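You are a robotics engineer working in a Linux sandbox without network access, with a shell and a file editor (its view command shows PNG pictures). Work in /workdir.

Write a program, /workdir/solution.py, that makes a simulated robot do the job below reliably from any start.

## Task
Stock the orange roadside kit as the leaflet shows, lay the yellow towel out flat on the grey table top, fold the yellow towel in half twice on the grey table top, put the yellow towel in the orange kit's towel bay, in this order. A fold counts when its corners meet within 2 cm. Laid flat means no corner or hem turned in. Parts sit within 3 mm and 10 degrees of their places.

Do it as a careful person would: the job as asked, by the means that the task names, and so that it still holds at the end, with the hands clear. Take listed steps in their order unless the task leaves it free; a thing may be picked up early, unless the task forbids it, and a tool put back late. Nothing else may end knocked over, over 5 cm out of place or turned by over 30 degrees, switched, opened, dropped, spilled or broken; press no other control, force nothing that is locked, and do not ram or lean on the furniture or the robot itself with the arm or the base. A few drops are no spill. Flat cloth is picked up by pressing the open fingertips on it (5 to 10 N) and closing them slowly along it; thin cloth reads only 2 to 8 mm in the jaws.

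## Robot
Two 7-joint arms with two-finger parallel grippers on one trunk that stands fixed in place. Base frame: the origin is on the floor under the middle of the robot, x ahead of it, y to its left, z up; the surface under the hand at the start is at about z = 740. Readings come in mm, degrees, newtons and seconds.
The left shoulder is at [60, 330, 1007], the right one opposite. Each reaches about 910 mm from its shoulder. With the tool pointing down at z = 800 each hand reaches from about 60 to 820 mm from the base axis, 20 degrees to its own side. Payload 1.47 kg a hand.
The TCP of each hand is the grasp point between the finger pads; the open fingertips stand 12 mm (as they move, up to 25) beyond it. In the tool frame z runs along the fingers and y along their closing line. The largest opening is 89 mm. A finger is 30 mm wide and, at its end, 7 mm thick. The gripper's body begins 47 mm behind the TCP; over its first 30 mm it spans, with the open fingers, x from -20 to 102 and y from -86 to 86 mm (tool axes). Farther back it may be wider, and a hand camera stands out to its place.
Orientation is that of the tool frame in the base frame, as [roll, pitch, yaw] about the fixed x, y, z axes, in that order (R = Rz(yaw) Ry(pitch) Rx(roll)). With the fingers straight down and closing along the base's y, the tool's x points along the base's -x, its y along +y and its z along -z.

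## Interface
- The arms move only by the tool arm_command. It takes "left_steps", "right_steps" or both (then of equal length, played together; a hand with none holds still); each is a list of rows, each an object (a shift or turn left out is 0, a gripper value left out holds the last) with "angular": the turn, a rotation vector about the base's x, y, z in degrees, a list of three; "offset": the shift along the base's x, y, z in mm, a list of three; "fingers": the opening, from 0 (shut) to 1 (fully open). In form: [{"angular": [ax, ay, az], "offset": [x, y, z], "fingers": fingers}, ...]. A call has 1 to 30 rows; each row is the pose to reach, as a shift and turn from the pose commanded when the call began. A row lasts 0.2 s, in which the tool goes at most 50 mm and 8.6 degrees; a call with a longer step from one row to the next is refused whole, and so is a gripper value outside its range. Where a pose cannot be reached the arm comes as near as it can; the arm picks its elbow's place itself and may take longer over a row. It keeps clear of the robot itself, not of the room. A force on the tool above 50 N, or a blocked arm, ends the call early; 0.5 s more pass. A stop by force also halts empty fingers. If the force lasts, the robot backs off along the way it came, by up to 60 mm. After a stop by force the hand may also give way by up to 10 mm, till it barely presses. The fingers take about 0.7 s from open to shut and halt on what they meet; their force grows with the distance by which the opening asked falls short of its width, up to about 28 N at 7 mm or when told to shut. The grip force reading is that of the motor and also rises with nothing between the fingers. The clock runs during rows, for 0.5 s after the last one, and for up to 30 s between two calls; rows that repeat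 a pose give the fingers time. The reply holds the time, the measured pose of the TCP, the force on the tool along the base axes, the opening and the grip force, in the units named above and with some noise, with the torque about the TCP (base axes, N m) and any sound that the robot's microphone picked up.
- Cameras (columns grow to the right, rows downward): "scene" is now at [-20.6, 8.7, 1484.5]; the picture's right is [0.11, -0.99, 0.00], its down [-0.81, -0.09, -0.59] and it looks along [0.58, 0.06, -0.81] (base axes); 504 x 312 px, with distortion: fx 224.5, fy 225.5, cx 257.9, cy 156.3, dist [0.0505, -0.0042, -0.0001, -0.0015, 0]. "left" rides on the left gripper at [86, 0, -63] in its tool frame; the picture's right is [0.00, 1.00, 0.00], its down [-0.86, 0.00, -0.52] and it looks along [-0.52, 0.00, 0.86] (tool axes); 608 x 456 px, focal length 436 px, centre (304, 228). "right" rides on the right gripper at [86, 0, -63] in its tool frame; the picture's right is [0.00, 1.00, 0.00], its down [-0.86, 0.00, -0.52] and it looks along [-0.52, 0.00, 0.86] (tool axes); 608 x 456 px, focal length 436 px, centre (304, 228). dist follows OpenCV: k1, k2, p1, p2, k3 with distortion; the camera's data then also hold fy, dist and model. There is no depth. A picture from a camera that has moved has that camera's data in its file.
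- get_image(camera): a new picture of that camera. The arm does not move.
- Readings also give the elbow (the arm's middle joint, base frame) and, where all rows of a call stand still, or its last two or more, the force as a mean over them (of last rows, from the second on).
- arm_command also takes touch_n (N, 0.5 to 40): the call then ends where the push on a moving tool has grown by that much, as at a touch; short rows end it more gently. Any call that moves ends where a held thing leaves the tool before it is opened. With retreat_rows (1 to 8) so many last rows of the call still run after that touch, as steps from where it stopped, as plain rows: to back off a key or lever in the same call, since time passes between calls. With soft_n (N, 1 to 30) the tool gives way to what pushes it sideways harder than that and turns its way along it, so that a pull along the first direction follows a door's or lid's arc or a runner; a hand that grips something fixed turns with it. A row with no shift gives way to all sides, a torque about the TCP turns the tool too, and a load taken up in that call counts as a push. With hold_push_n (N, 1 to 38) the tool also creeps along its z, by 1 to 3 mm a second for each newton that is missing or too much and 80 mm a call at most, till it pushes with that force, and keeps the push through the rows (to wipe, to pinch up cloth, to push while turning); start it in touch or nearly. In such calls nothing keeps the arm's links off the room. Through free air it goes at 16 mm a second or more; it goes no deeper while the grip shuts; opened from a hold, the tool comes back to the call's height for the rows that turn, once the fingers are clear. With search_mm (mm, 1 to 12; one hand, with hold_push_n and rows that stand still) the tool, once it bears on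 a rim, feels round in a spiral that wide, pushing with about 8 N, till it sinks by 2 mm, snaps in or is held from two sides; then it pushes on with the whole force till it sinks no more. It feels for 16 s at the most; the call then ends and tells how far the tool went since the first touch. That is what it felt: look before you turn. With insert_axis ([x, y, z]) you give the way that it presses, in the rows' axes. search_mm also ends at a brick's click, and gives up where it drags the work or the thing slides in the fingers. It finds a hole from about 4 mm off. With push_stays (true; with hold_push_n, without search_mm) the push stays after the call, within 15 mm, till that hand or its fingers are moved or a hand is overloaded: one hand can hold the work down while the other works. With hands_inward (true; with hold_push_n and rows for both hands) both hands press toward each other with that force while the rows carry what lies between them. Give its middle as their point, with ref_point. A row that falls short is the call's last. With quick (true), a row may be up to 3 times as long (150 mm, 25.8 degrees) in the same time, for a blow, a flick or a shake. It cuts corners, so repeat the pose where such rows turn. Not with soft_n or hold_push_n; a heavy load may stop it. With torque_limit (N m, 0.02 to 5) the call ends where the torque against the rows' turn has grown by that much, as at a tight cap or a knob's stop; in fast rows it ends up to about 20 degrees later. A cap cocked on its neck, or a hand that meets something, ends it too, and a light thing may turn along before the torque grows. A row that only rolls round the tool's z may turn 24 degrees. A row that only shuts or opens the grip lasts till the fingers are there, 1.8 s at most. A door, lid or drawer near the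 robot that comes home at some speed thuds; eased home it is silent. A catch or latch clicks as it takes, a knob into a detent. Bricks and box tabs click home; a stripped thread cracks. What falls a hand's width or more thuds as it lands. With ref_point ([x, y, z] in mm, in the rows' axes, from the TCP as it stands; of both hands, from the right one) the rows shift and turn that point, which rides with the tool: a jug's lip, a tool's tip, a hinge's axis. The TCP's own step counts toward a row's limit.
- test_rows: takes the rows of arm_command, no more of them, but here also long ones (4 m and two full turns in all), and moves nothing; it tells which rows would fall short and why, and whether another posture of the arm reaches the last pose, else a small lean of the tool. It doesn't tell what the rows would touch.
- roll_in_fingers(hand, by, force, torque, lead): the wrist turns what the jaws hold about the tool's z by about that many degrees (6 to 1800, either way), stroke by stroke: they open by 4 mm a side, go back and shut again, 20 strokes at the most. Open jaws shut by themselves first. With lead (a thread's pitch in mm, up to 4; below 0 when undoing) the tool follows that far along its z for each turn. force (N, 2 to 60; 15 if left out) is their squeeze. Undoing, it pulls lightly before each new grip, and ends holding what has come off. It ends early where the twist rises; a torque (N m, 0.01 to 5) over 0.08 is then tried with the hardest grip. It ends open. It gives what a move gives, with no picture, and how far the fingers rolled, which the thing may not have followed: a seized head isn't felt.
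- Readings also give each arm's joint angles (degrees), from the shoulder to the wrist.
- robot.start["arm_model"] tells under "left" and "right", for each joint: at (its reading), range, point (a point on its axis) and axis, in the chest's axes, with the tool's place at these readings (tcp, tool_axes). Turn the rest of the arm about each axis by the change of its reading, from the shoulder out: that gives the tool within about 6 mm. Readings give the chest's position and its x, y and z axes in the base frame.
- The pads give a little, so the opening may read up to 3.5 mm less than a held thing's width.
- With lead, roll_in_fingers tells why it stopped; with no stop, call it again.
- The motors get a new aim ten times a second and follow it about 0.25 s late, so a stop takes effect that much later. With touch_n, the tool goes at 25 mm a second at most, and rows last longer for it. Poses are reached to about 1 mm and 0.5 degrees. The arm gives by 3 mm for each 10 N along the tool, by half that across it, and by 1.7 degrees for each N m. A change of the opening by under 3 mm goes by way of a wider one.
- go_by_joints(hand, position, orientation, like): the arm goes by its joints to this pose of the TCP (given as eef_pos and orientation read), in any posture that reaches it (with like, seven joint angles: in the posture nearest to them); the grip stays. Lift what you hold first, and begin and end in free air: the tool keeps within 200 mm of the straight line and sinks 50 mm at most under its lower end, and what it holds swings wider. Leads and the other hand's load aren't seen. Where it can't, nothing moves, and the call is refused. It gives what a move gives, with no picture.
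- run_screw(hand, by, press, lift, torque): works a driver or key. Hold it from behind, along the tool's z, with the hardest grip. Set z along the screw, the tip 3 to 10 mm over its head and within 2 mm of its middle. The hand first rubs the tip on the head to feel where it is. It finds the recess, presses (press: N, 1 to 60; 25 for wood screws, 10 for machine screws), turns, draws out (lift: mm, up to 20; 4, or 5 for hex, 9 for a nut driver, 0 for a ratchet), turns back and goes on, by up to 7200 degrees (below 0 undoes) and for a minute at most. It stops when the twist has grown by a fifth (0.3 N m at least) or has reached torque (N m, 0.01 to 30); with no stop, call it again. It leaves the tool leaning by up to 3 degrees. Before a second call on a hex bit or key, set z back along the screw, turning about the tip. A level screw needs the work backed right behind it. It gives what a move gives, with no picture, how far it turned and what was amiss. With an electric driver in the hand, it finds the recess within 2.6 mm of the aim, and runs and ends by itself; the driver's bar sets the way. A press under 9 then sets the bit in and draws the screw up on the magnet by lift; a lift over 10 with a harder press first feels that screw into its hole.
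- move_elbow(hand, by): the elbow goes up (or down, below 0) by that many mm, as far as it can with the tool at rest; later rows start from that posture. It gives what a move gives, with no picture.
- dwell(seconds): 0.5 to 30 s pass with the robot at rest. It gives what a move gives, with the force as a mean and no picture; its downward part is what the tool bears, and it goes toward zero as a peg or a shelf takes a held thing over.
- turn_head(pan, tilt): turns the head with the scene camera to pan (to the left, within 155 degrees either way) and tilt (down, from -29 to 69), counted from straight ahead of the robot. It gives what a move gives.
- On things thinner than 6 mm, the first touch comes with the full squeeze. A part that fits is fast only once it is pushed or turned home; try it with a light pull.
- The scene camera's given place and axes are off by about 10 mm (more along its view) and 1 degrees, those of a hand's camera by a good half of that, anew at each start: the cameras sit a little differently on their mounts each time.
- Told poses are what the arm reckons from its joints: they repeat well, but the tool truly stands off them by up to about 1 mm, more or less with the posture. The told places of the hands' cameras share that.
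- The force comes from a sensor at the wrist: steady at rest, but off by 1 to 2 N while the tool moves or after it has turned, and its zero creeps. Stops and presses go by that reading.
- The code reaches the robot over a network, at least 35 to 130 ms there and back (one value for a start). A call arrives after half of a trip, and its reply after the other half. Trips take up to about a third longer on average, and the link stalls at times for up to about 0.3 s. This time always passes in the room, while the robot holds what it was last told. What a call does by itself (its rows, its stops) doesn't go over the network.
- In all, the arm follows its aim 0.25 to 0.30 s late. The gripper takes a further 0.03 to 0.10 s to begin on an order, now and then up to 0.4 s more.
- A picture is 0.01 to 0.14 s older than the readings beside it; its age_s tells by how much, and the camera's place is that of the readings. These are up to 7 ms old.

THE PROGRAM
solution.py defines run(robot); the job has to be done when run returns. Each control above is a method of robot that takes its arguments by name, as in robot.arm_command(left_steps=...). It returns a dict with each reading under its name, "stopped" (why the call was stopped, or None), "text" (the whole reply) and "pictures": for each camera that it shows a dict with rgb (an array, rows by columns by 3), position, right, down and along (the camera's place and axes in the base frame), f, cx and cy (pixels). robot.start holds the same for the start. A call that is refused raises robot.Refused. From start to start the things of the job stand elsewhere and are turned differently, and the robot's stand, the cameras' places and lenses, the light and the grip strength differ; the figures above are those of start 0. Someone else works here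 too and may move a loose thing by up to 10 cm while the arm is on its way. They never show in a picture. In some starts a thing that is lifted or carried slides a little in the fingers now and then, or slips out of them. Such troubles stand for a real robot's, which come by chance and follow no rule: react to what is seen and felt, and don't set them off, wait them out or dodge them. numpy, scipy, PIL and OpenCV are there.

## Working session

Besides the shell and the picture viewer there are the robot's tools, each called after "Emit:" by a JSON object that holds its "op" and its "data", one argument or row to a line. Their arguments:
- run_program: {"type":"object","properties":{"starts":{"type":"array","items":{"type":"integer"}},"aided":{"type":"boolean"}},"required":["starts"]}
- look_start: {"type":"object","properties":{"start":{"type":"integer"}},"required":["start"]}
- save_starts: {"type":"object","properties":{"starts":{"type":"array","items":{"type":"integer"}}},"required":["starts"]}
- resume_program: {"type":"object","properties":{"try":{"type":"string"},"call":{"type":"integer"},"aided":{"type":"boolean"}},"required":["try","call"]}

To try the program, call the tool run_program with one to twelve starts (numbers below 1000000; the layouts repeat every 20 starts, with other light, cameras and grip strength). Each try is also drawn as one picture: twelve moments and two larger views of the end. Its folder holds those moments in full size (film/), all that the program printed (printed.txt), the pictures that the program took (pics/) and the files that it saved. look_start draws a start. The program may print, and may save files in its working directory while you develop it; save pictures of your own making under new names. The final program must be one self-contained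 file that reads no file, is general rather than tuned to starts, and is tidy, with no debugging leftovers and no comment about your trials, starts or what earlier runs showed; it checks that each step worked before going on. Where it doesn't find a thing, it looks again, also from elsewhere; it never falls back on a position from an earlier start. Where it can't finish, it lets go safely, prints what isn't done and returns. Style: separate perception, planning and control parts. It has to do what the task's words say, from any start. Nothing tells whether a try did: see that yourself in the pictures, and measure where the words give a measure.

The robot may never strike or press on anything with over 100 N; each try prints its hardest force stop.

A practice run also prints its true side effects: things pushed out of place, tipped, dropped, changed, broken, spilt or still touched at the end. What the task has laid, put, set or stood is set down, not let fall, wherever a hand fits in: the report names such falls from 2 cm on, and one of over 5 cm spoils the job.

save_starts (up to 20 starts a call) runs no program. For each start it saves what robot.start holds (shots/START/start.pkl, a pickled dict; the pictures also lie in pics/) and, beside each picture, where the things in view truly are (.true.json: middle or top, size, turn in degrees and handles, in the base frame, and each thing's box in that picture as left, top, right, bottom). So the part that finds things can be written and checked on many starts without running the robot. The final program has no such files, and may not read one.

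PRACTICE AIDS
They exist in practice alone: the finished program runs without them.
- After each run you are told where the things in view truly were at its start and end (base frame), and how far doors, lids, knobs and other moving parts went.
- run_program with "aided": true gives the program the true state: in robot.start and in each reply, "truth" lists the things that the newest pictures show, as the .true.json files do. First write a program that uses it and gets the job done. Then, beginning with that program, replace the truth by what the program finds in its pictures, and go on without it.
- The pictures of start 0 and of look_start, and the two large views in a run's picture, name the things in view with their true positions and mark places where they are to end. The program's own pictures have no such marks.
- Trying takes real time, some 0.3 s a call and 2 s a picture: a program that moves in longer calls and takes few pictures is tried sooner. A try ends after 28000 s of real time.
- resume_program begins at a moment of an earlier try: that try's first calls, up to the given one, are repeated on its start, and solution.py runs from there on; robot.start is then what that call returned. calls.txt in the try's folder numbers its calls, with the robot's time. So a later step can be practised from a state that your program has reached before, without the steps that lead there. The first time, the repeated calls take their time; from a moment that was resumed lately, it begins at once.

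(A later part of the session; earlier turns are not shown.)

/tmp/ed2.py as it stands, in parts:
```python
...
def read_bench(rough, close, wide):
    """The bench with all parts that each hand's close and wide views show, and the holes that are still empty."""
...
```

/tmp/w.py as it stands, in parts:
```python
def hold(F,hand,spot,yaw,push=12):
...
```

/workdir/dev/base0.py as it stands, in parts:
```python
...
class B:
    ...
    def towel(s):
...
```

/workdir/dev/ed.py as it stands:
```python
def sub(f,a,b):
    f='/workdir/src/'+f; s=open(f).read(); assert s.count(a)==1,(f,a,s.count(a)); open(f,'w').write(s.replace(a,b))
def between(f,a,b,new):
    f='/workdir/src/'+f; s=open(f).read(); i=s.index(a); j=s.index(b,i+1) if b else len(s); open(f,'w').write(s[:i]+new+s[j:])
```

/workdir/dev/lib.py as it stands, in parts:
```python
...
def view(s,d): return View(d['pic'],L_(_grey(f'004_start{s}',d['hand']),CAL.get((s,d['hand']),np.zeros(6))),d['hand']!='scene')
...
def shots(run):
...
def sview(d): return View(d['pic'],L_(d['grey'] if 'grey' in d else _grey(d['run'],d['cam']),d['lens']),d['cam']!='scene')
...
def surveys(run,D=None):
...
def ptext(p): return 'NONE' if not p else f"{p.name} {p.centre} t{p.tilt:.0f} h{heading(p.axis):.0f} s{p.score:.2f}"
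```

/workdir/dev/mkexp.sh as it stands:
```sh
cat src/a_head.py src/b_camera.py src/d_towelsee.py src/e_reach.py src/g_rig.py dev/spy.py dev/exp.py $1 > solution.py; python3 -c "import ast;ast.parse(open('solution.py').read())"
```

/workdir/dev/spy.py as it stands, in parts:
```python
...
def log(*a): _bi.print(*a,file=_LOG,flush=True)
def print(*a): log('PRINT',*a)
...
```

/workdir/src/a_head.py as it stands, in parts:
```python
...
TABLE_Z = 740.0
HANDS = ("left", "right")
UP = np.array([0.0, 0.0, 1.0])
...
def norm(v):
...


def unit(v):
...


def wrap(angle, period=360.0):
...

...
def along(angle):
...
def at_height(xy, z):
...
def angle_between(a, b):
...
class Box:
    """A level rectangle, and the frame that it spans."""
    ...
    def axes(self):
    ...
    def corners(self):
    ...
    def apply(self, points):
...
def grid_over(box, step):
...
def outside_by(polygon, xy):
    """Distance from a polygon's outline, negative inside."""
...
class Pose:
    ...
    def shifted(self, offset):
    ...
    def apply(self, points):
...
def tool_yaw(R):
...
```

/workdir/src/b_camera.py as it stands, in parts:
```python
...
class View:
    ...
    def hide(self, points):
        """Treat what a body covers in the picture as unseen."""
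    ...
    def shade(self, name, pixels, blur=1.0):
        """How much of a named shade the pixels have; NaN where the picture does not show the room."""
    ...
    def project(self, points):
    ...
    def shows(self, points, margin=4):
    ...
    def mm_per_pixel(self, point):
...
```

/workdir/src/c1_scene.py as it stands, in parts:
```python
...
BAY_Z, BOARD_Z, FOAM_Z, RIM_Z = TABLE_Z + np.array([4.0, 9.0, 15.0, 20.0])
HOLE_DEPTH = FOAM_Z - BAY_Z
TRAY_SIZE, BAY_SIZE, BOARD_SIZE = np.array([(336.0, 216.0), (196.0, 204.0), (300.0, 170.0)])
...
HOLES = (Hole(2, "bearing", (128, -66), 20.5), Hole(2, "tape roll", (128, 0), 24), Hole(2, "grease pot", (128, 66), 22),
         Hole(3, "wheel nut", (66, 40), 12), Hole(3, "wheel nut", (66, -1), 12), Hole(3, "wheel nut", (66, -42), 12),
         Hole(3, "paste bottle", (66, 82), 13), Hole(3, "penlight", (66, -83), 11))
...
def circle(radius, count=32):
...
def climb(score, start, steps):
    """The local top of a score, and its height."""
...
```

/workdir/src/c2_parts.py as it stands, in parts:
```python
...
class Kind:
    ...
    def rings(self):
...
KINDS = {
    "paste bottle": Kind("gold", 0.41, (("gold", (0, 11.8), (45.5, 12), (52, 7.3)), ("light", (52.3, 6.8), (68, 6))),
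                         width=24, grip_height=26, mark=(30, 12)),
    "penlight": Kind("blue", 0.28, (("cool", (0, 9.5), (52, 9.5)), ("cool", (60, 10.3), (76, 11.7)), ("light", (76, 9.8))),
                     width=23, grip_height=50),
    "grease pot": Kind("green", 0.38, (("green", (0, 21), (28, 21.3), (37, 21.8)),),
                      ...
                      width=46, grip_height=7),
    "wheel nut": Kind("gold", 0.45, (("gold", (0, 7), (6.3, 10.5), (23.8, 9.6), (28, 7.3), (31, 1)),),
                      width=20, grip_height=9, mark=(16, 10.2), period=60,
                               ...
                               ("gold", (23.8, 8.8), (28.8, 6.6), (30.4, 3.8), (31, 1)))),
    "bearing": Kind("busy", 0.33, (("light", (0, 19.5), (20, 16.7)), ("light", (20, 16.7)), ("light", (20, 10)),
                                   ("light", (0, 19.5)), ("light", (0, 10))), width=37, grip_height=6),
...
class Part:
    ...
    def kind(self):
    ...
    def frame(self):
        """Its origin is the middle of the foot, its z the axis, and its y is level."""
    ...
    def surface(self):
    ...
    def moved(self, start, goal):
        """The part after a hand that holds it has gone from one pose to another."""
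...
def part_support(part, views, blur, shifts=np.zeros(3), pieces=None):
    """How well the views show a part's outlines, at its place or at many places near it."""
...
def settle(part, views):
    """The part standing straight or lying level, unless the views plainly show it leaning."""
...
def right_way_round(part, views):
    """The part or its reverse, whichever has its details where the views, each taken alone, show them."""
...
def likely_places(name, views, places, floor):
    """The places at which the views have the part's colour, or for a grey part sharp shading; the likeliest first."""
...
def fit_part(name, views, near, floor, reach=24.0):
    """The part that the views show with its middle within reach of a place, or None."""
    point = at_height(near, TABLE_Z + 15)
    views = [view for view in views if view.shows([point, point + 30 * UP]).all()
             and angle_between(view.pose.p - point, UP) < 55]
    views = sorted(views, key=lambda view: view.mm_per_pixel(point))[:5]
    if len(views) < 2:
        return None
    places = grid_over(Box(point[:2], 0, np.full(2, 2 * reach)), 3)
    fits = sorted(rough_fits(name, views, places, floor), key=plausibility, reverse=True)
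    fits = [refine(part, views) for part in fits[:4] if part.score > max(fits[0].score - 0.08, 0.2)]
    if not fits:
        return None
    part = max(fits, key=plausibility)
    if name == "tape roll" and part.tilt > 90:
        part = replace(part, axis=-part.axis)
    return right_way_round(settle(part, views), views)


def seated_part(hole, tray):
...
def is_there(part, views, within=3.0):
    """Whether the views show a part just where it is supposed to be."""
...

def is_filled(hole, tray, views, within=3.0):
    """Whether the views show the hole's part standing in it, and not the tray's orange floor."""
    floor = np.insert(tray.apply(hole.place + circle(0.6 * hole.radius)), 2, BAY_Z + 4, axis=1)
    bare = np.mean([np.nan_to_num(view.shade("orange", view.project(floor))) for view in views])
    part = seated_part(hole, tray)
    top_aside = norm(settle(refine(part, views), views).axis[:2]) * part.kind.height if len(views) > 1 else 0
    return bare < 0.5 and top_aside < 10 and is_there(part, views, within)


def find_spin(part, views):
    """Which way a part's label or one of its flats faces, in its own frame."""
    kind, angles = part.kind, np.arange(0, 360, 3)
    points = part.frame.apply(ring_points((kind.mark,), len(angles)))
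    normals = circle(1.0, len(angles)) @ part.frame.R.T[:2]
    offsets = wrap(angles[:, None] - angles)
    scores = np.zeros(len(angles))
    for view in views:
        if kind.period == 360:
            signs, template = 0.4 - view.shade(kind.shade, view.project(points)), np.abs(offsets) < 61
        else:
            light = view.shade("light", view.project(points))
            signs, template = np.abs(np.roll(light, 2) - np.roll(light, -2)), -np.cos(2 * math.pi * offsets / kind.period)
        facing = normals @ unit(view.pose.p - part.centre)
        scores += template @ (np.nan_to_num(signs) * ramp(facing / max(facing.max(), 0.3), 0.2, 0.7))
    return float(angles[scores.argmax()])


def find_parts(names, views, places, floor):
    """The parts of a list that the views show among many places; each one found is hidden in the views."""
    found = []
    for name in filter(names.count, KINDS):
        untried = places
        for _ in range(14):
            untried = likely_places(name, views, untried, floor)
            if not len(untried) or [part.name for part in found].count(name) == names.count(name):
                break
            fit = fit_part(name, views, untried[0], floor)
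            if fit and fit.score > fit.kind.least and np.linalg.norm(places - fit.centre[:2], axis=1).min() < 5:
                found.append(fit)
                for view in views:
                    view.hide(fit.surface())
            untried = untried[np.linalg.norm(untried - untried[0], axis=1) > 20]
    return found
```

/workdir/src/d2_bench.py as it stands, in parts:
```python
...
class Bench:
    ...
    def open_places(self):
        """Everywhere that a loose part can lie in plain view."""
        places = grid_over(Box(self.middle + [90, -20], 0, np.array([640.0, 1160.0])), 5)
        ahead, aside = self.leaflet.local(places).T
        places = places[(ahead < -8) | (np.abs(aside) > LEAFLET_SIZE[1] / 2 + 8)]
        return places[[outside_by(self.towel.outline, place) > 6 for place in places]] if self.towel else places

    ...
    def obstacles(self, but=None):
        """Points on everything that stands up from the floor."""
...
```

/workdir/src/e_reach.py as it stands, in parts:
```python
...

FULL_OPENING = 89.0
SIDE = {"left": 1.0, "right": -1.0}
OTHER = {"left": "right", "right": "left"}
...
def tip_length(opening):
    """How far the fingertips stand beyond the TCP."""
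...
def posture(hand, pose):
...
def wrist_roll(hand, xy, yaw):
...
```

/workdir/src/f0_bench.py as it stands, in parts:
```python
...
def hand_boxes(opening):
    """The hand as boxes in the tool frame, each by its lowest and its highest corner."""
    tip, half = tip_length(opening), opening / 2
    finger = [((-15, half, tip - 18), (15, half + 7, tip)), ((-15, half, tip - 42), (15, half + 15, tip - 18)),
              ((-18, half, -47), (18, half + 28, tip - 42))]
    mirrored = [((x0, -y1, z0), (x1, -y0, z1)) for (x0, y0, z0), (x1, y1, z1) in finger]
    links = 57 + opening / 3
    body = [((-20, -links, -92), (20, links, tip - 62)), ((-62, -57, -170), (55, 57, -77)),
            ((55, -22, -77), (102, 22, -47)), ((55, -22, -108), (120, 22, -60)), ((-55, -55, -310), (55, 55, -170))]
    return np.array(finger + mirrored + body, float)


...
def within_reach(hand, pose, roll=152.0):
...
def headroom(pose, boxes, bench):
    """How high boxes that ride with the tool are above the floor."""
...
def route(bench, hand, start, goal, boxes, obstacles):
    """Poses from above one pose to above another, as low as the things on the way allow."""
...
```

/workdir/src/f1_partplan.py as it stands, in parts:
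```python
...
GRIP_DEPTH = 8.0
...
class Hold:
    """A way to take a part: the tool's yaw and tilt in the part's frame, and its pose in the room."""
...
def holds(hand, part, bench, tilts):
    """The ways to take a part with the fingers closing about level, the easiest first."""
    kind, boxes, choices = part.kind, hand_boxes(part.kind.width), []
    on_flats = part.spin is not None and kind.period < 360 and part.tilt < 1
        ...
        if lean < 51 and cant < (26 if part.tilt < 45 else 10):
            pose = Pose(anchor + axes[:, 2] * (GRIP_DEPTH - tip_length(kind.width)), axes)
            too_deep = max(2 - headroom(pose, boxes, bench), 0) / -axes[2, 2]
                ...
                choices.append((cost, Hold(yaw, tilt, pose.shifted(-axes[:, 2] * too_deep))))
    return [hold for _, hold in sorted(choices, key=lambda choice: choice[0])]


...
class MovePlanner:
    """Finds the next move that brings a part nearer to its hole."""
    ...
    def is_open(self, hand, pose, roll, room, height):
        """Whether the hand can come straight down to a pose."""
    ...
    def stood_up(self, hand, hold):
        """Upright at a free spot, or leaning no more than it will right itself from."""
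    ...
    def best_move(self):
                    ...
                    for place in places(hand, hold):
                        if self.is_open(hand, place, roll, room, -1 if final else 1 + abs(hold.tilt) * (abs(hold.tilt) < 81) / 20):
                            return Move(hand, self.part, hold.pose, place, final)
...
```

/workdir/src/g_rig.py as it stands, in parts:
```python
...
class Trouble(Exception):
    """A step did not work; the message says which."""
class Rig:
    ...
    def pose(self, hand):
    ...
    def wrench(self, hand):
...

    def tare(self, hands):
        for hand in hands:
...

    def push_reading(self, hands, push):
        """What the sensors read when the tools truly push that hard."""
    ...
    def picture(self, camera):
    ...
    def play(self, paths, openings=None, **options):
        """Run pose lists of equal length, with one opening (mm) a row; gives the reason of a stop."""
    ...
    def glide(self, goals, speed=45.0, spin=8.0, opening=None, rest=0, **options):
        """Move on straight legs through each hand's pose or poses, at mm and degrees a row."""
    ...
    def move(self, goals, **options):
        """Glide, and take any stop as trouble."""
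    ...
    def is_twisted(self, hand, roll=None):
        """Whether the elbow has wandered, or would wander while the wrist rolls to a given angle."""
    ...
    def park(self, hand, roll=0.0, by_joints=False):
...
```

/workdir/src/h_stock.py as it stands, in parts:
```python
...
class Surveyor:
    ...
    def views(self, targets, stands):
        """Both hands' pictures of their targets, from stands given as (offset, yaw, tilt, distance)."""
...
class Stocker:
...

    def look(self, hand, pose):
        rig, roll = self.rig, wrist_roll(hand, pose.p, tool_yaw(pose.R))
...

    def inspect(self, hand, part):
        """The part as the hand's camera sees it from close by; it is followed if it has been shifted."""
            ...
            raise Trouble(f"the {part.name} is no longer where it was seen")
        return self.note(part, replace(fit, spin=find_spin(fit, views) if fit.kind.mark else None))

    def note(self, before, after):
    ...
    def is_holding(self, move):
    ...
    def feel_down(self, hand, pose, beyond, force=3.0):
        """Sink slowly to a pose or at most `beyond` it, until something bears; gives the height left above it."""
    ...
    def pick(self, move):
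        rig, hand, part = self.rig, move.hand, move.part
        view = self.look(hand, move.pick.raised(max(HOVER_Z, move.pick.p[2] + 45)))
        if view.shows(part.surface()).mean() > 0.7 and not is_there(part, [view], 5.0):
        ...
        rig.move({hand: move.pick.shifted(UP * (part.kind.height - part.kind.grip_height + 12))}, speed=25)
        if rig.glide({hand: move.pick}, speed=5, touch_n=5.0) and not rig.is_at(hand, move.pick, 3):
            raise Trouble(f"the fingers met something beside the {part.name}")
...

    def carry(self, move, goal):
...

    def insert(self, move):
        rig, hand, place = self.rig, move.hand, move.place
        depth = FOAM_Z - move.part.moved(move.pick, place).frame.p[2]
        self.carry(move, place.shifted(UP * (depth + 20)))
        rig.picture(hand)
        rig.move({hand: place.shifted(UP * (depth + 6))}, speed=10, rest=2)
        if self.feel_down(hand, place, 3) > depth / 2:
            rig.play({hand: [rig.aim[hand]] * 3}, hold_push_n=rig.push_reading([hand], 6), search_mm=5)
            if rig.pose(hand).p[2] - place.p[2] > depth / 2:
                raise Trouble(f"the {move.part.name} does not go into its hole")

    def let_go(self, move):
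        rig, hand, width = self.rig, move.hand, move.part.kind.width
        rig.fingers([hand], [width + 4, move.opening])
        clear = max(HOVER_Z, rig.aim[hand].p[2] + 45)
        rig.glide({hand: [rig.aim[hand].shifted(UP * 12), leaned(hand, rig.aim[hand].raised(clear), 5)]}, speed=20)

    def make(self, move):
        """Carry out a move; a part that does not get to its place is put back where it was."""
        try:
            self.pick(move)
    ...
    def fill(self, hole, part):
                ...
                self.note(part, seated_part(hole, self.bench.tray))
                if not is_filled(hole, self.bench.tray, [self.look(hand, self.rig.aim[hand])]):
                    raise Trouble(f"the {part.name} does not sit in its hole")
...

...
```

View /tmp/m.png

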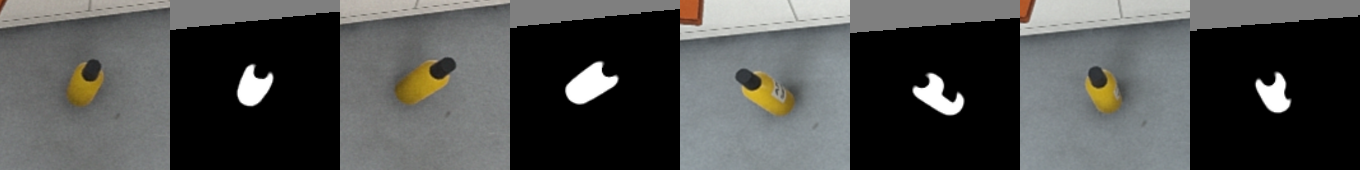

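```bash
cd /workdir && cat > dev/ts.py <<'E'
"ts.py OUT runs... : replay surveys, collect fits"
exec(open('/workdir/dev/lib.py').read())
import time
_f=fit_part; R=[]
SH=np.insert(grid_over(Box(np.zeros(2),0,np.full(2,8.)),1),2,0,axis=1)
def fit_part(name,views,near,*a):
    r=_f(name,views,near,*a)
    if r:
        point=at_height(near,TABLE_Z+15)
        vs=sorted([v for v in views if v.shows([point,point+30*UP]).all() and angle_between(v.pose.p-point,UP)<55],key=lambda v:v.mm_per_pixel(point))[:5]
        T=[t for t in TR if name.split()[-1] in t['name']]; e=min([norm(r.centre-t['centre']) for t in T],default=999)
        R.append((run,n,name,r.score,np.mean([part_support(r,[v],1.0,SH).max() for v in vs]),e,r.centre,r.tilt))
    return r
for run in sys.argv[2:]:
    for n,rough,close,wide,g in surveys(run):
        TR=list({(t['name'],tuple(t['centre'])):t for d in g for t in d['truth'] if 'centre' in t}.values()); t0=time.time()
        B,e=read_bench(rough,close,wide)
        miss=[(t['name'],t['centre']) for t in TR if any(k.split()[-1] in t['name'] for k in KINDS) and min(norm(p.centre-t['centre']) for p in B.parts)>9]
        false=[ptext(p) for p in B.parts if min([norm(p.centre-t['centre']) for t in TR if p.name.split()[-1] in t['name']],default=99)>9]
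        if miss or false: print(run,n,'MISS',miss,'FALSE',false,round(time.time()-t0),flush=True)
pickle.dump(R,open(sys.argv[1],'wb'))
E
export OMP_NUM_THREADS=1; time (python3 dev/ts.py /tmp/r1.pkl 039_start{141,143,145,147} 038_start120 & python3 dev/ts.py /tmp/r2.pkl 039_start{151,152,155,158} 038_start{123,131,135}; wait); cat > dev/ts2.py <<'E'
import pickle,numpy as np
R=pickle.load(open('/tmp/r1.pkl','rb'))+pickle.load(open('/tmp/r2.pkl','rb'))
for n in {r[2] for r in R}:
    for k in(3,4):
        print(n,k,'true',sorted(int(100*r[k]) for r in R if r[2]==n and r[5]<7)[:8],'false',sorted(int(100*r[k]) for r in R if r[2]==n and r[5]>25)[-8:])
E
python3 dev/ts2.py
```

```text
039_start141 6 MISS [('gold wheel nut', [432.0, -64.0, 755.0])] FALSE [] 23
039_start141 117 MISS [('gold wheel nut', [432.0, -64.0, 755.0])] FALSE [] 21
039_start155 6 MISS [('yellow paste bottle', [257.0, -499.0, 774.0])] FALSE [] 13
039_start141 371 MISS [('gold wheel nut', [432.0, -64.0, 755.0])] FALSE [] 20
039_start155 372 MISS [('yellow paste bottle', [257.0, -499.0, 774.0])] FALSE [] 7
039_start141 445 MISS [('gold wheel nut', [432.0, -64.0, 755.0])] FALSE [] 19
039_start141 485 MISS [('gold wheel nut', [432.0, -64.0, 755.0])] FALSE [] 20
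039_start141 558 MISS [('gold wheel nut', [432.0, -64.0, 755.0])] FALSE [] 13
039_start143 545 MISS [('gold wheel nut', [351.0, -171.0, 759.0])] FALSE [] 10
039_start145 5 MISS [('yellow paste bottle', [618.0, 74.0, 774.0])] FALSE [] 15
039_start145 246 MISS [('yellow paste bottle', [618.0, 74.0, 774.0])] FALSE [] 6
039_start145 329 MISS [('yellow paste bottle', [618.0, 74.0, 774.0])] FALSE [] 5
039_start145 391 MISS [('yellow paste bottle', [618.0, 74.0, 774.0])] FALSE [] 6
039_start145 456 MISS [('yellow paste bottle', [618.0, 74.0, 774.0])] FALSE [] 7
039_start145 514 MISS [('yellow paste bottle', [618.0, 74.0, 774.0])] FALSE [] 6
039_start145 582 MISS [('yellow paste bottle', [618.0, 74.0, 774.0])] FALSE [] 6
wheel nut 3 true [46, 47, 48, 48, 49, 49, 49, 50] false [34, 34, 35, 35, 35, 36, 43, 44]
wheel nut 4 true [47, 47, 56, 56, 57, 57, 58, 58] false [33, 34, 34, 35, 45, 46, 46, 47]
tape roll 3 true [48, 50, 51, 52, 54, 54, 56, 60] false []
tape roll 4 true [66, 66, 67, 68, 68, 69, 70, 70] false []
bearing 3 true [30, 30, 34, 36, 36, 40, 41, 44] false [32, 36]
bearing 4 true [40, 40, 40, 42, 44, 45, 48, 49] false [33, 38]
penlight 3 true [32, 37, 38, 38, 39, 40, 40, 42] false []
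penlight 4 true [41, 42, 42, 43, 43, 44, 44, 45] false []
grease pot 3 true [58, 61, 62, 64, 65, 65, 65, 65] false []
grease pot 4 true [65, 66, 67, 67, 69, 69, 69, 69] false []
paste bottle 3 true [37, 37, 38, 38, 39, 39, 40, 40] false [21, 21, 22, 22, 23, 25, 27, 27]
paste bottle 4 true [50, 50, 50, 50, 51, 52, 52, 52] false [24, 24, 24, 24, 25, 26, 27, 31]
real	5m59.170s
user	11m22.418s
sys	0m7.341s
```

```bash
cd /workdir && python3 - <<'E'
import pickle,numpy as np
R=pickle.load(open('/tmp/r1.pkl','rb'))+pickle.load(open('/tmp/r2.pkl','rb'))
for r in R:
    if (r[2]=='bearing' and .3<r[4]<.43) or (r[2]=='wheel nut' and .4<r[4]<.55): print(r[0],r[1],r[2],*np.round(r[3:6],2),r[6].round(),round(r[7]))
exec(open('/workdir/dev/ed.py').read())
f='c2_parts.py'
sub(f,'''    return right_way_round(settle(part, views), views)
''','''    part = right_way_round(settle(part, views), views)
    misalignments = np.insert(grid_over(Box(np.zeros(2), 0, np.full(2, 8.0)), 1), 2, 0.0, axis=1)
    return replace(part, score=np.mean([part_support(part, [view], 1.0, misalignments).max() for view in views]))
''')
sub(f,'"gold", 0.41','"gold", 0.40'); sub(f,'"blue", 0.28','"blue", 0.30'); sub(f,'"gold", 0.45','"gold", 0.42'); sub(f,'"busy", 0.33','"busy", 0.35')
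between(f,'def is_filled','def find_spin','''def seating(hole, tray, views):
    """How well the views show the hole's part in it, and by how many degrees it leans."""
    upright, pivot = seated_part(hole, tray), at_height(tray.apply(hole.place), FOAM_Z)

    def merit(x):
        axis = unit([*x[2:], 1])
        part = replace(upright, centre=pivot + at_height(x, 0) + axis * (upright.centre - pivot)[2], axis=axis)
        return part_support(part, views, blur) - 0.004 * norm(x[:2]) ** 2

    best = np.zeros(4)
    for blur in (4.0, 2.0, 1.0):
        best, score = climb(merit, best, blur * np.array([0.3, 0.3, 0.05, 0.05]))
    return score, angle_between([*best[2:], 1], UP), best[:2]


def is_filled(hole, tray, views):
    """Whether the views show the hole's part standing in it, and not the tray's orange floor."""
    floor = np.insert(tray.apply(hole.place + circle(0.6 * hole.radius)), 2, BAY_Z + 4, axis=1)
    bare = np.mean([np.nan_to_num(view.shade("orange", view.project(floor))) for view in views])
    score, lean, _ = seating(hole, tray, views) if bare < 0.5 else (0, 0, 0)
    return score > 0.7 * KINDS[hole.name].least and lean < 10


''')
E
cat > /tmp/mkseat.py <<'E'
exec(open('/workdir/dev/lib.py').read())
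import re
out=[]
for s in (141,143,145,147,151,152,155,158):
    run=f'039_start{s}'; D=shots(run); L=open(f'/workdir/runs/{run}/log.txt').read()
    trays=[(int(m[1]),(float(m[2]),float(m[3]),float(m[4]))) for m in re.finditer(r'< survey @ (\d+) tray \[ *([\d.]+) +([\d.]+) *\] (\S+)',L)]
    lens=[d for d in D if d['cam']=='left'][-1]['lens']
    for n,t in trays:
        g=[dict(d,lens=lens) for d in D if d['cam']=='left' and d['n']<=n][-10:-6]; out.append((s,n,t,g,None))
    for m in re.finditer(r'# (\d+) get_image left[^\n]*\nTHERE \w+ ([a-z ]+) 1 11.0',L):
        n=int(m[1]); out.append((s,n,[t for k,t in trays if k<n][-1],[d for d in D if d['n']==n],m[2]))
pickle.dump(out,open('/tmp/seat.pkl','wb'))
E
python3 /tmp/mkseat.py; cat > /tmp/seat.py <<'E'
exec(open('/workdir/dev/lib.py').read())
R={}
for s,n,t,g,name in pickle.load(open('/tmp/seat.pkl','rb')):
    tr=Box(np.array(t[:2]),t[2],TRAY_SIZE); vs=[sview(d) for d in g]
    hs=HOLES if not name else [min(HOLES,key=lambda h:norm(tr.apply(h.place)-g[0]['read']['left_eef_pos'][:2]))]
    for h in hs:
        T=[t for d in g for t in d['truth'] if h.name.split()[-1] in t['name'] and norm(tr.apply(h.place)-t['centre'][:2])<10]
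        floor = np.insert(tr.apply(h.place + circle(0.6 * h.radius)), 2, BAY_Z + 4, axis=1)
        bare = np.mean([np.nan_to_num(v.shade("orange", v.project(floor))) for v in vs])
        if not T and bare>0.7: continue
        sc,lean,x=seating(h,tr,vs)
        if not T or T[0]['tilt']>2: print(s,n,h.name,len(vs),'TRUE',T and T[0]['tilt'],f'{sc:.2f} {lean:.0f} {bare:.2f}',x)
        else: R.setdefault((h.name,len(vs)),[]).append((sc,lean,bare))
for k,v in sorted(R.items()): v=np.array(v); print(k,len(v),'score',np.int32(100*np.sort(v[:,0])[:3]),'lean',np.sort(v[:,1])[-4:],'bare',np.int32(100*np.sort(v[:,2])[-3:]))
E
python3 /tmp/seat.py
```

```text
039_start141 6 bearing 0.32 0.34 497.99 [291.  43. 765.] 90
039_start141 6 bearing 0.37 0.38 470.32 [286. -46. 768.] 90
039_start141 371 wheel nut 0.44 0.46 49.72 [636. 390. 780.] 16
039_start141 485 wheel nut 0.44 0.47 50.21 [636. 393. 774.] 26
039_start141 485 wheel nut 0.43 0.42 10.55 [639. 344. 769.] 168
039_start141 558 wheel nut 0.36 0.47 48.61 [635. 390. 778.] 180
039_start141 558 wheel nut 0.48 0.49 7.8 [639. 344. 767.] 11
039_start143 6 bearing 0.3 0.4 3.77 [ 546. -102.  755.] 14
039_start143 6 bearing 0.31 0.4 3.71 [ 546. -102.  755.] 14
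039_start143 6 bearing 0.34 0.43 2.9 [ 546. -104.  757.] 14
039_start143 545 wheel nut 0.5 0.48 1.36 [ 351. -172.  759.] 90
039_start143 545 wheel nut 0.5 0.48 1.33 [ 351. -172.  759.] 90
039_start145 5 wheel nut 0.36 0.47 304.86 [616.  78. 771.] 36
038_start123 6 bearing 0.36 0.4 2.27 [ 547. -103.  755.] 15
141 403 wheel nut 4 TRUE 18 0.54 24 0.19 [0.3 0.8]
141 481 wheel nut 4 TRUE 19 0.54 25 0.15 [ 0.4 -0.9]
141 517 wheel nut 4 TRUE 19 0.55 26 0.16 [ 0.  -0.9]
141 588 wheel nut 4 TRUE 19 0.55 26 0.16 [-0.2 -1.2]
141 302 wheel nut 1 TRUE 18 0.56 23 0.25 [ 1.7 -1.6]
141 441 wheel nut 1 TRUE 19 0.59 23 0.21 [0.9 1.1]
141 554 wheel nut 1 TRUE 19 0.59 26 0.22 [0.8 1.2]
143 36 penlight 4 TRUE [] -0.00 22 0.65 [-1.3  0.6]
143 92 penlight 4 TRUE [] -0.00 33 0.63 [-0.4  0.5]
145 39 penlight 4 TRUE [] -0.02 18 0.64 [-1.7 -0.9]
147 36 paste bottle 4 TRUE [] 0.00 5 0.61 [1.  0.2]
147 36 penlight 4 TRUE [] 0.02 54 0.66 [-0.3  0.1]
147 92 paste bottle 4 TRUE [] 0.01 6 0.63 [ 1.5 -0.4]
147 167 paste bottle 4 TRUE [] 0.01 2 0.60 [0.7 0.4]
147 167 penlight 4 TRUE [] -0.01 45 0.67 [-0.3  1.1]
151 36 penlight 4 TRUE [] -0.01 14 0.67 [-1.5 -0.2]
151 92 penlight 4 TRUE [] -0.01 12 0.69 [-1.6 -0.4]
151 396 wheel nut 4 TRUE 20 0.57 27 0.20 [-0.6 -0.7]
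151 296 wheel nut 1 TRUE 20 0.53 16 0.31 [-1.  -1.6]
155 36 wheel nut 4 TRUE [] -0.00 37 0.58 [0. 0.]
155 36 wheel nut 4 TRUE [] -0.00 33 0.61 [-0. -0.]
155 36 wheel nut 4 TRUE [] -0.00 17 0.58 [-0. -0.]
155 36 paste bottle 4 TRUE [] 0.03 12 0.62 [0.2 0.5]
155 36 penlight 4 TRUE [] -0.00 22 0.53 [-0.8  0.6]
155 402 wheel nut 4 TRUE [] -0.00 8 0.60 [-0. -0.]
155 402 paste bottle 4 TRUE [] 0.02 13 0.65 [0.4 0.7]
155 562 wheel nut 4 TRUE [] -0.00 54 0.57 [-0.  0.]
155 562 paste bottle 4 TRUE [] 0.02 13 0.62 [0.4 1.1]
158 38 penlight 4 TRUE [] -0.02 8 0.66 [-0.6 -1.1]
158 292 wheel nut 4 TRUE 29 0.47 32 0.28 [-0.2 -0.9]
158 292 penlight 4 TRUE [] -0.01 8 0.68 [-1.9 -0.3]
158 457 wheel nut 4 TRUE 28 0.44 23 0.30 [1. 1.]
158 334 wheel nut 1 TRUE 28 0.49 16 0.45 [-0.2  1.8]
('bearing', 1) 7 score [71 74 76] lean [1.3 1.3 1.7 2.4] bare [32 32 33]
('bearing', 4) 23 score [67 68 68] lean [2.  2.6 3.4 4.3] bare [28 29 29]
('grease pot', 1) 8 score [45 47 51] lean [3.  3.3 5.7 8.4] bare [0 0 0]
('grease pot', 4) 20 score [44 46 46] lean [4.8 4.9 5.1 5.9] bare [0 0 0]
('paste bottle', 1) 6 score [52 52 64] lean [0.5 1.4 1.6 1.8] bare [20 22 27]
('paste bottle', 4) 11 score [53 54 55] lean [1.5 1.6 1.6 1.8] bare [13 14 15]
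('penlight', 1) 8 score [63 70 70] lean [2.  2.2 2.4 3.2] bare [0 0 0]
('penlight', 4) 19 score [46 46 46] lean [1.9 2.  2.1 2.2] bare [0 0 0]
('tape roll', 1) 8 score [53 53 54] lean [4.3 4.3 5.5 7.5] bare [46 46 48]
('tape roll', 4) 20 score [51 51 51] lean [4.2 4.3 4.9 4.9] bare [45 46 47]
('wheel nut', 1) 19 score [30 35 53] lean [14.5 14.7 15.8 16.5] bare [33 34 37]
('wheel nut', 4) 44 score [60 62 62] lean [10.9 11.2 11.3 11.7] bare [22 22 22]
```

```bash
cd /workdir && python3 - <<'E'
exec(open('/workdir/dev/ed.py').read())
f='c2_parts.py'
between(f,'def seating','def find_spin','''def seating(hole, tray, views):
    """By how many degrees the hole's part leans in it, or None if the views do not show it there."""
    upright, pivot = seated_part(hole, tray), at_height(tray.apply(hole.place), FOAM_Z)
    floor = np.insert(tray.apply(hole.place + circle(0.6 * hole.radius)), 2, BAY_Z + 4, axis=1)
    if np.mean([np.nan_to_num(view.shade("orange", view.project(floor))) for view in views]) > 0.6:
        return None

    def merit(x):
        axis = unit([*x[2:], 1])
        part = replace(upright, centre=pivot + at_height(x, 0) + axis * (upright.centre - pivot)[2], axis=axis)
        return part_support(part, views, blur) - 0.004 * norm(x[:2]) ** 2

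    best = np.zeros(4)
    for blur in (4.0, 2.0, 1.0):
        best, score = climb(merit, best, blur * np.array([0.3, 0.3, 0.05, 0.05]))
    return angle_between([*best[2:], 1], UP) if score > 0.5 * upright.kind.least else None


def is_filled(hole, tray, views):
    """Whether the views show the hole's part standing straight in it, as far as its height lets that be told."""
    lean = seating(hole, tray, views)
    return lean is not None and lean < np.clip(350 / (KINDS[hole.name].height - HOLE_DEPTH), 8, 17)


''')
between(f,'def find_parts',None,'''def find_part(name, views, places, floor):
    """The best fit of a part among many places, or None."""
    fits, untried = [], likely_places(name, views, places, floor)
    for _ in range(10):
        if not len(untried) or any(fit.score > 1.2 * fit.kind.least for fit in fits):
            break
        fit = fit_part(name, views, untried[0], floor)
        if fit and fit.score > fit.kind.least and np.linalg.norm(places - fit.centre[:2], axis=1).min() < 5:
            fits.append(fit)
        untried = untried[np.linalg.norm(untried - untried[0], axis=1) > 20]
    return max(fits, key=lambda fit: fit.score, default=None)


def find_parts(names, views, places, floor):
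    """The parts of a list that the views show; each one found is hidden in the views."""
    found = []
    for name in KINDS:
        for _ in range(names.count(name)):
            part = find_part(name, views, places, floor)
            if not part:
                break
            found.append(part)
            places = places[np.linalg.norm(places - part.centre[:2], axis=1) > part.kind.radius + 8]
            for view in views:
                view.hide(part.surface())
    return found


''')
sub('d2_bench.py','''        return places[[outside_by(self.towel.outline, place) > 6''','''        places = places[places[:, 0] > self.tray.corners[:, 0].min() - 60]
        for part in self.parts:
            places = places[np.linalg.norm(places - part.centre[:2], axis=1) > part.kind.radius + 8]
        return places[[outside_by(self.towel.outline, place) > 6''')
E
cat > /tmp/t.py <<'E'
exec(open('/workdir/dev/lib.py').read())
BB={}
for s in(143,155):
    n,rough,close,wide,g=list(surveys(f'039_start{s}'))[-2]
    B,e=read_bench(rough,close,wide); BB[s]=B; print(n,[ptext(p) for p in B.parts if not p.sunk])
pickle.dump(BB,open('/tmp/bb.pkl','wb'))
E
python3 /tmp/t.py; cat > /tmp/t2.py <<'E'
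exec(open('/workdir/dev/lib.py').read())
for s,B in pickle.load(open('/tmp/bb.pkl','rb')).items():
    p=next(p for p in B.parts if not p.sunk and 'nut' in p.name); M=MovePlanner(HOLES[3],p,B); print(np.int32(M.spots).tolist())
    for hand in HANDS:
        for h in holds(hand,p,B,range(-70,81,10)):
            a=posture(hand,h.pose); P=list(M.stood_up(hand,h))
            print(hand,h.yaw,h.tilt,h.pose.p,M.is_open(hand,h.pose,152,4,1),round(a.span),round(a.bend),round(a.roll),round(headroom(h.pose,M.boxes,B),1),'|',len(P),sum(within_reach(hand,q) for q in P),round(max(headroom(q,M.boxes,B) for q in P),1),sum(M.is_open(hand,q,152,4,1+abs(h.tilt)/20) for q in P))
E
python3 /tmp/t2.py
```

```text
389 ['wheel nut [ 351.2 -171.5  758.6] t90 h27 s0.67']
372 ['wheel nut [303.4  45.3 751.4] t90 h58 s0.71']
[[351, -170], [411, -170], [351, -230], [471, -170], [551, -70], [411, -230], [351, -70], [531, -170], [351, 229], [491, -70]]
left 0 80 [ 355.7 -169.2  778.5] True 509 47 75 2.9 | 630 98 1.9 0
left 0 70 [ 359.4 -167.2  779.9] True 519 52 65 2.9 | 630 133 4.1 0
left 180 -70 [ 359.4 -167.2  779.9] True 519 52 -115 2.9 | 630 185 -35.7 0
right 0 80 [ 355.7 -169.2  778.5] True 306 39 -1 2.9 | 630 60 1.9 0
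right 0 70 [ 359.4 -167.2  779.9] True 355 52 -1 2.9 | 630 98 4.1 0
right 180 -70 [ 359.4 -167.2  779.9] False 355 52 179 2.9 | 630 377 -35.7 0
[[301, 44], [361, 64], [281, -15], [541, 84], [281, -175], [421, 84], [521, -155]]
left 180 -70 [308.   52.6 770.9] True 294 29 -115 2.9 | 441 210 -45.6 0
left 0 80 [305.9  49.3 769.5] True 291 24 85 2.9 | 441 42 -7.7 0
left 0 70 [308.   52.6 770.9] True 294 29 65 2.9 | 441 56 3.2 0
left 180 -60 [310.3  56.4 771.4] True 301 37 -131 2.8 | 441 235 -20.6 0
left 0 60 [310.3  56.4 771.4] True 301 37 49 2.8 | 441 96 5.7 16
right 0 80 [305.9  49.3 769.5] True 420 46 1 2.9 | 441 53 -7.7 0
right 0 70 [308.   52.6 770.9] True 469 61 0 2.9 | 441 83 3.2 0
right 0 60 [310.3  56.4 771.4] True 518 75 0 2.8 | 441 114 5.7 23
right 180 -70 [308.   52.6 770.9] False 469 61 -180 2.9 | 441 195 -45.6 0
right 180 -60 [310.3  56.4 771.4] False 518 75 -180 2.8 | 441 230 -20.6 0
```

```bash
cd /workdir && python3 - <<'E'
exec(open('/workdir/dev/ed.py').read())
f='f1_partplan.py'
between(f,'''            pose = Pose(anchor + axes''','''    return [hold for''','''            slant = along(abs(tilt))
            off_foot = max(2.5 + FINGER_WIDTH / 2 * slant[1] - kind.grip_height - GRIP_DEPTH * (1 - slant[0]), 0)
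            pose = Pose(anchor + part.axis * off_foot + axes[:, 2] * (GRIP_DEPTH - tip_length(kind.width)), axes)
            too_deep = max(2 - headroom(pose, boxes, bench), 0)
            cost = (abs(tilt) + lean ** 2 / 70 + cant / 2 + too_deep + on_flats * 2 * abs(wrap(step, 60))
                    + abs(wrist_roll(hand, anchor, tool_yaw(axes))) / 12)
            if too_deep < 7.5 + 5 * abs(slant.prod()):
                choices.append((cost, Hold(yaw, tilt, pose.shifted(UP * too_deep))))
''')
sub(f,'''-1 if final else 1 + abs(hold.tilt) * (abs(hold.tilt) < 81) / 20)''','''-1 if final else 1)''')
sub('f0_bench.py','((-62, -57, -170)','((-66, -57, -170)')
sub('e_reach.py','FULL_OPENING = 89.0\n','FULL_OPENING, FINGER_WIDTH = 89.0, 30.0\n')
f='h_stock.py'
sub(f,'''        return self.note(part, replace(fit, spin=''','''        standing = bench.floor(fit.centre) + fit.kind.height / 2
        if fit.tilt < 1 and abs(fit.centre[2] - standing) < 4:
            fit = replace(fit, centre=at_height(fit.centre, standing))
        return self.note(part, replace(fit, spin=''')
between(f,'''        view = self.look(hand, move.pick.raised''','''        if rig.glide({hand: move.pick}''','''        self.go(hand, move.pick.shifted(UP * (part.kind.height - part.kind.grip_height + 45)), move.opening)
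        rig.move({hand: move.pick.shifted(UP * (part.kind.height - part.kind.grip_height + 12))}, speed=25)
        if not is_there(part, [rig.picture(hand)], 5.0):
            raise Trouble(f"the {part.name} is no longer where it was seen")
''')
between(f,'    def look(','    def inspect','''    def go(self, hand, pose, opening):
        rig, roll = self.rig, wrist_roll(hand, pose.p, tool_yaw(pose.R))
        for again in (False, True):
            if again or rig.is_twisted(hand):
                rig.park(hand, roll, by_joints=True)
            boxes = np.vstack([hand_boxes(FULL_OPENING), hand_boxes(opening)])
            path = route(self.bench, hand, rig.aim[hand], pose, boxes, self.bench.obstacles())
            if not rig.glide({hand: path[1:-1:2] + path[-1:]}, speed=70, spin=13, opening=opening, rest=1):
                return
        raise Trouble(f"the {hand} hand cannot get where it has to")

    def look(self, hand, pose):
        self.go(hand, pose, FULL_OPENING)
        return self.rig.picture(hand)

''')
between(f,'    def insert(','    def let_go','''    def insert(self, move):
        """Lower a part into its hole; where it bears on the rim, the torque tells which way to shift it."""
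        rig, hand, place, kind = self.rig, move.hand, move.place, move.part.kind
        depth = FOAM_Z - move.part.moved(move.pick, place).frame.p[2]
        seated = 1.8 if kind.rings[0, 1] < kind.radius - 3 else depth - 2.5
        self.carry(move, place.shifted(UP * (depth + 16)))
        for step in (1.3, 1.2, 1.0, 1.4, 0.8, 1.4, 1.0, 1.4):
            rig.move({hand: place.shifted(UP * (depth + 4))}, speed=10, rest=3)
            if self.feel_down(hand, place, 3) < seated:
                return
            rig.play({hand: [rig.aim[hand]] * 6}, hold_push_n=rig.push_reading([hand], 6))
            height = rig.pose(hand).p[2] - place.p[2]
            if height < seated or not self.is_holding(move):
                return
            seated, away = max(seated, height - 2.5), -unit(rig.bearing_point(hand, FOAM_Z))
            rig.move({hand: place.shifted(UP * (height + 5))}, speed=10)
            place = place.shifted(away * step)
        raise Trouble(f"the {move.part.name} does not go into its hole")

''')
sub(f,'''if not is_filled(hole, self.bench.tray, [self.look(hand, self.rig.aim[hand])]):''','''if seating(hole, self.bench.tray, [self.look(hand, self.rig.aim[hand])]) is None:''')
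sub('g_rig.py','''    def tare(''','''    def bearing_point(self, hand, z):
        """How far beside the TCP the load bears on something at height z."""
        force, moment = self.wrench(hand).reshape(2, 3)
        return np.cross(UP, 1000 * moment - np.cross(UP * (z - self.pose(hand).p[2]), force)) / max(force[2], 1)

    def tare(''')
E
python3 /tmp/t2.py | cut -c1-100; cat dev/cl.py dev/ga.py | head -50; for s in 147 152 158; do grep -E "^PINCH \((62|44|50)" runs/039_start$s/log.txt; done
```

```text
[[351, -170], [411, -170], [351, -230], [471, -170], [551, -70], [411, -230], [351, -70], [531, -170
left 0 60 [ 362.4 -165.7  780.4] True 531 59 57 2.8 | 630 168 5.5 94
left 180 -60 [ 362.4 -165.7  780.4] True 531 59 -123 2.8 | 630 227 -11.7 0
left 0 70 [ 359.9 -167.   779.9] True 519 52 65 2.9 | 630 133 4.6 30
left 180 -70 [ 359.9 -167.   779.9] True 519 52 -115 2.9 | 630 185 -35.2 0
left 180 -50 [ 364.3 -164.7  780. ] True 546 67 -130 2.7 | 630 293 6.4 68
left 0 80 [ 356.7 -168.6  778.5] True 509 47 75 2.9 | 630 98 -0.7 0
left 180 -40 [ 365.4 -164.1  778.7] True 562 76 -134 2.6 | 630 374 7.1 248
right 0 60 [ 362.4 -165.7  780.4] True 403 65 -1 2.8 | 630 142 5.5 77
right 0 70 [ 359.9 -167.   779.9] True 356 52 -1 2.9 | 630 100 4.6 20
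right 0 80 [ 356.7 -168.6  778.5] True 307 39 -1 2.9 | 630 60 -0.7 0
right 180 -60 [ 362.4 -165.7  780.4] False 403 65 179 2.8 | 630 406 -11.7 0
right 180 -70 [ 359.9 -167.   779.9] False 356 52 179 2.9 | 630 377 -35.2 0
right 180 -50 [ 364.3 -164.7  780. ] False 447 77 180 2.7 | 630 458 6.4 122
right 180 -40 [ 365.4 -164.1  778.7] False 488 89 180 2.6 | 630 518 7.1 372
[[301, 44], [361, 64], [281, -15], [541, 84], [281, -175], [421, 84], [521, -155]]
left 180 -60 [310.1  56.  771.4] True 301 37 -131 2.8 | 441 235 -21.0 0
left 180 -70 [308.6  53.6 770.9] True 293 29 -115 2.9 | 441 210 -44.5 0
left 180 -50 [311.2  57.8 771. ] True 312 46 -142 2.7 | 441 264 3.2 0
left 0 60 [310.1  56.  771.4] True 301 37 49 2.8 | 441 96 5.2 15
left 0 70 [308.6  53.6 770.9] True 293 29 65 2.9 | 441 56 4.3 0
left 180 -40 [311.9  58.8 769.7] True 327 56 -151 2.6 | 441 308 6.8 90
left 0 80 [306.7  50.5 769.5] True 290 24 85 2.9 | 441 42 -10.0 0
right 0 60 [310.1  56.  771.4] True 518 75 0 2.8 | 441 114 5.2 23
right 0 70 [308.6  53.6 770.9] True 471 61 0 2.9 | 441 83 4.3 0
right 0 80 [306.7  50.5 769.5] True 422 46 1 2.9 | 441 55 -10.0 0
right 180 -60 [310.1  56.  771.4] False 518 75 -180 2.8 | 441 230 -21.0 0
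right 180 -70 [308.6  53.6 770.9] False 471 61 -180 2.9 | 441 195 -44.5 0
right 180 -50 [311.2  57.8 771. ] False 563 90 -180 2.7 | 441 276 3.2 0
right 180 -40 [311.9  58.8 769.7] False 604 106 -180 2.6 | 441 325 6.8 112
"short cloth summary of a batch: python3 dev/cl.py 025"
import sys,glob,re,ast,numpy as np
for d in sorted(glob.glob(f'/workdir/runs/{sys.argv[1]}_start{sys.argv[2] if len(sys.argv)>2 else "*"}'),key=lambda d:int(d.split('start')[1])):
    out=[d.split('start')[1]+':']; T=None; span='-'; t=0; sheet=''
    for l in open(d+'/log.txt'):
        m=re.search(r'TOWEL (\[\[.*\]\]) (\S+) (\S+)',l)
        if m: T=np.array(ast.literal_eval(m[1])); op=m[2]
        m=re.match(r'  # \d+ (?:arm|go_|dwe) (\S+) (\d+)',l)
        if m: t=m[1]+'s/'+m[2]
        if 'SHEET' in l: sheet=l
        if l.startswith('VARIANT'): out.append('V'+l.split()[1])
        if l.startswith('PINCH'): out.append('p'+l[7:9]+'('+','.join(h[0]+w for h,w in re.findall(r"'(left|right)': \(\[[^\]]*\], -?\d+, ([\d.]+)",l))+')'+('!' if 'BAD' in l else ''))
        if l.startswith('ABREAST'): span=l.split()[-1]
        if re.match(r'<+ relay\S* @',l): out.append('S'+span+'F'*('True' in l))
        if re.match(r'<+ wipe\S* @',l): out.append('W')
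        if 'out of reach' in l: out.append('REACH#'+l.split()[1])
        if 'STOP' in l and 'touch' not in l: out.append('STOP#'+l.split()[1]+'('+l.split('STOP ')[1][:22]+')')
        if l.startswith('PRINT'): out.append('['+l[6:46].strip()+']')
        if re.match(r'<+ spread @',l): out.append(f'FLAT@{l.split()[3]} {op}')
        if re.match(r'<+ fold:1 (@|TROUBLE the corners)',l):
            P=T[np.argsort(T[:,1])]; f=lambda a,b:((a-b) if a[2]>b[2] else (b-a))[:2].tolist(); out.append(f'F1 {f(*P[:2])}{f(*P[2:])}'.replace(', ',','))
        if re.match(r'<+ (fold:2 (@|TROUBLE the corners)|stow (@|TROUBLE the towel does))',l):
            P=T[np.argsort(T[:,2],kind='stable')]; dm=max(np.linalg.norm(a-b) for a in T for b in T)
            out.append(('F2' if 'fold' in l else 'ST')+f' <{dm:.0f}> dx{np.ptp(T[:,0])} dy{np.ptp(T[:,1])} dz{np.ptp(T[:,2])}')
    print(*out,t)
"per relay: grip distance to nearest true corner, widths, and resulting corner geometry"
import sys,glob,re,ast,numpy as np
for d in sorted(glob.glob(f'/workdir/runs/{sys.argv[1]}_start*'),key=lambda d:int(d.split('start')[1])):
    T=None; pend=None; fz=''
    for l in open(d+'/log.txt'):
        m=re.search(r'# (\d+) .*TOWEL (\[\[.*\]\]) (\S+) (\S+)',l)
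        if m:
            T=np.array(ast.literal_eval(m[2])); n=m[1]
            if pend: print(pend,fz,'-> #'+n,m[3],'sides',[f'{i}{(i+1)%4}:{int(np.linalg.norm(T[i]-T[(i+1)%4]))}' for i in range(4)],T[:,2]-740); pend=None
        if re.match(r'>+ relay',l): flip='True' in l; inrelay=True; k=-9
        if l.startswith('PINCH (52') and 'left' in l and 'right' in l:
            g=ast.literal_eval(l[l.index('{'):l.rindex('}')+1]); s=d.split('start')[1]+(' F ' if flip else ' - ')
            for h,(p,yaw,w) in g.items():
                i=np.linalg.norm(T[:,:2]-p,axis=1).argmin(); v=T[i,:2]-p; a=np.radians(yaw)
                s+=f"{h[0]}:c{i} {abs(v@[-np.sin(a),np.cos(a)]):.0f}/{abs(v@[np.cos(a),np.sin(a)]):.0f} w{w} "
            pend=s
        if l.startswith('ABREAST'): k=0; pend+=' S'+l.split()[1]
        if re.match(r'>+ unpinch',l) and pend: k=1
        elif pend and k==1: fz=' Fz'+str(re.findall(r'F\[[^,]*,[^,]*,([^\]]*)\]',l)); k=2
PINCH (50, 37, 25, 12) {'left': ([353.1, 163.9], 92, 2.7), 'right': ([364.2, -93.3], -88, 2.7)} 
PINCH (62, 46, 31, 15) {'left': ([447.7, 39.0], 1, 3.6), 'right': ([322.7, 37.7], 181, 7.1)} 
PINCH (44, 33, 22, 12) {'left': ([359.6, 140.7], 1, 5.2)} 
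PINCH (50, 37, 25, 12) {'left': ([421.4, 126.4], 92, 3.2), 'right': ([430.7, -136.0], -88, 2.7)} 
PINCH (62, 46, 31, 15) {'left': ([514.1, -10.1], 0, 2.7), 'right': ([389.1, -10.6], 180, 2.4)} BAD
PINCH (62, 46, 31, 15) {'left': ([512.7, -9.7], -2, 2.7), 'right': ([387.7, -6.1], 178, 13.5)} BAD
PINCH (50, 37, 25, 12) {'left': ([426.2, 218.6], 90, 2.8), 'right': ([425.7, -40.6], -90, 2.8)} 
PINCH (62, 46, 31, 15) {'left': ([461.7, 88.5], 1, 2.8), 'right': ([336.8, 86.5], 181, 2.3)} BAD
PINCH (62, 46, 31, 15) {'left': ([462.8, 86.8], -1, 4.4), 'right': ([337.9, 89.7], 179, 6.0)} 
```

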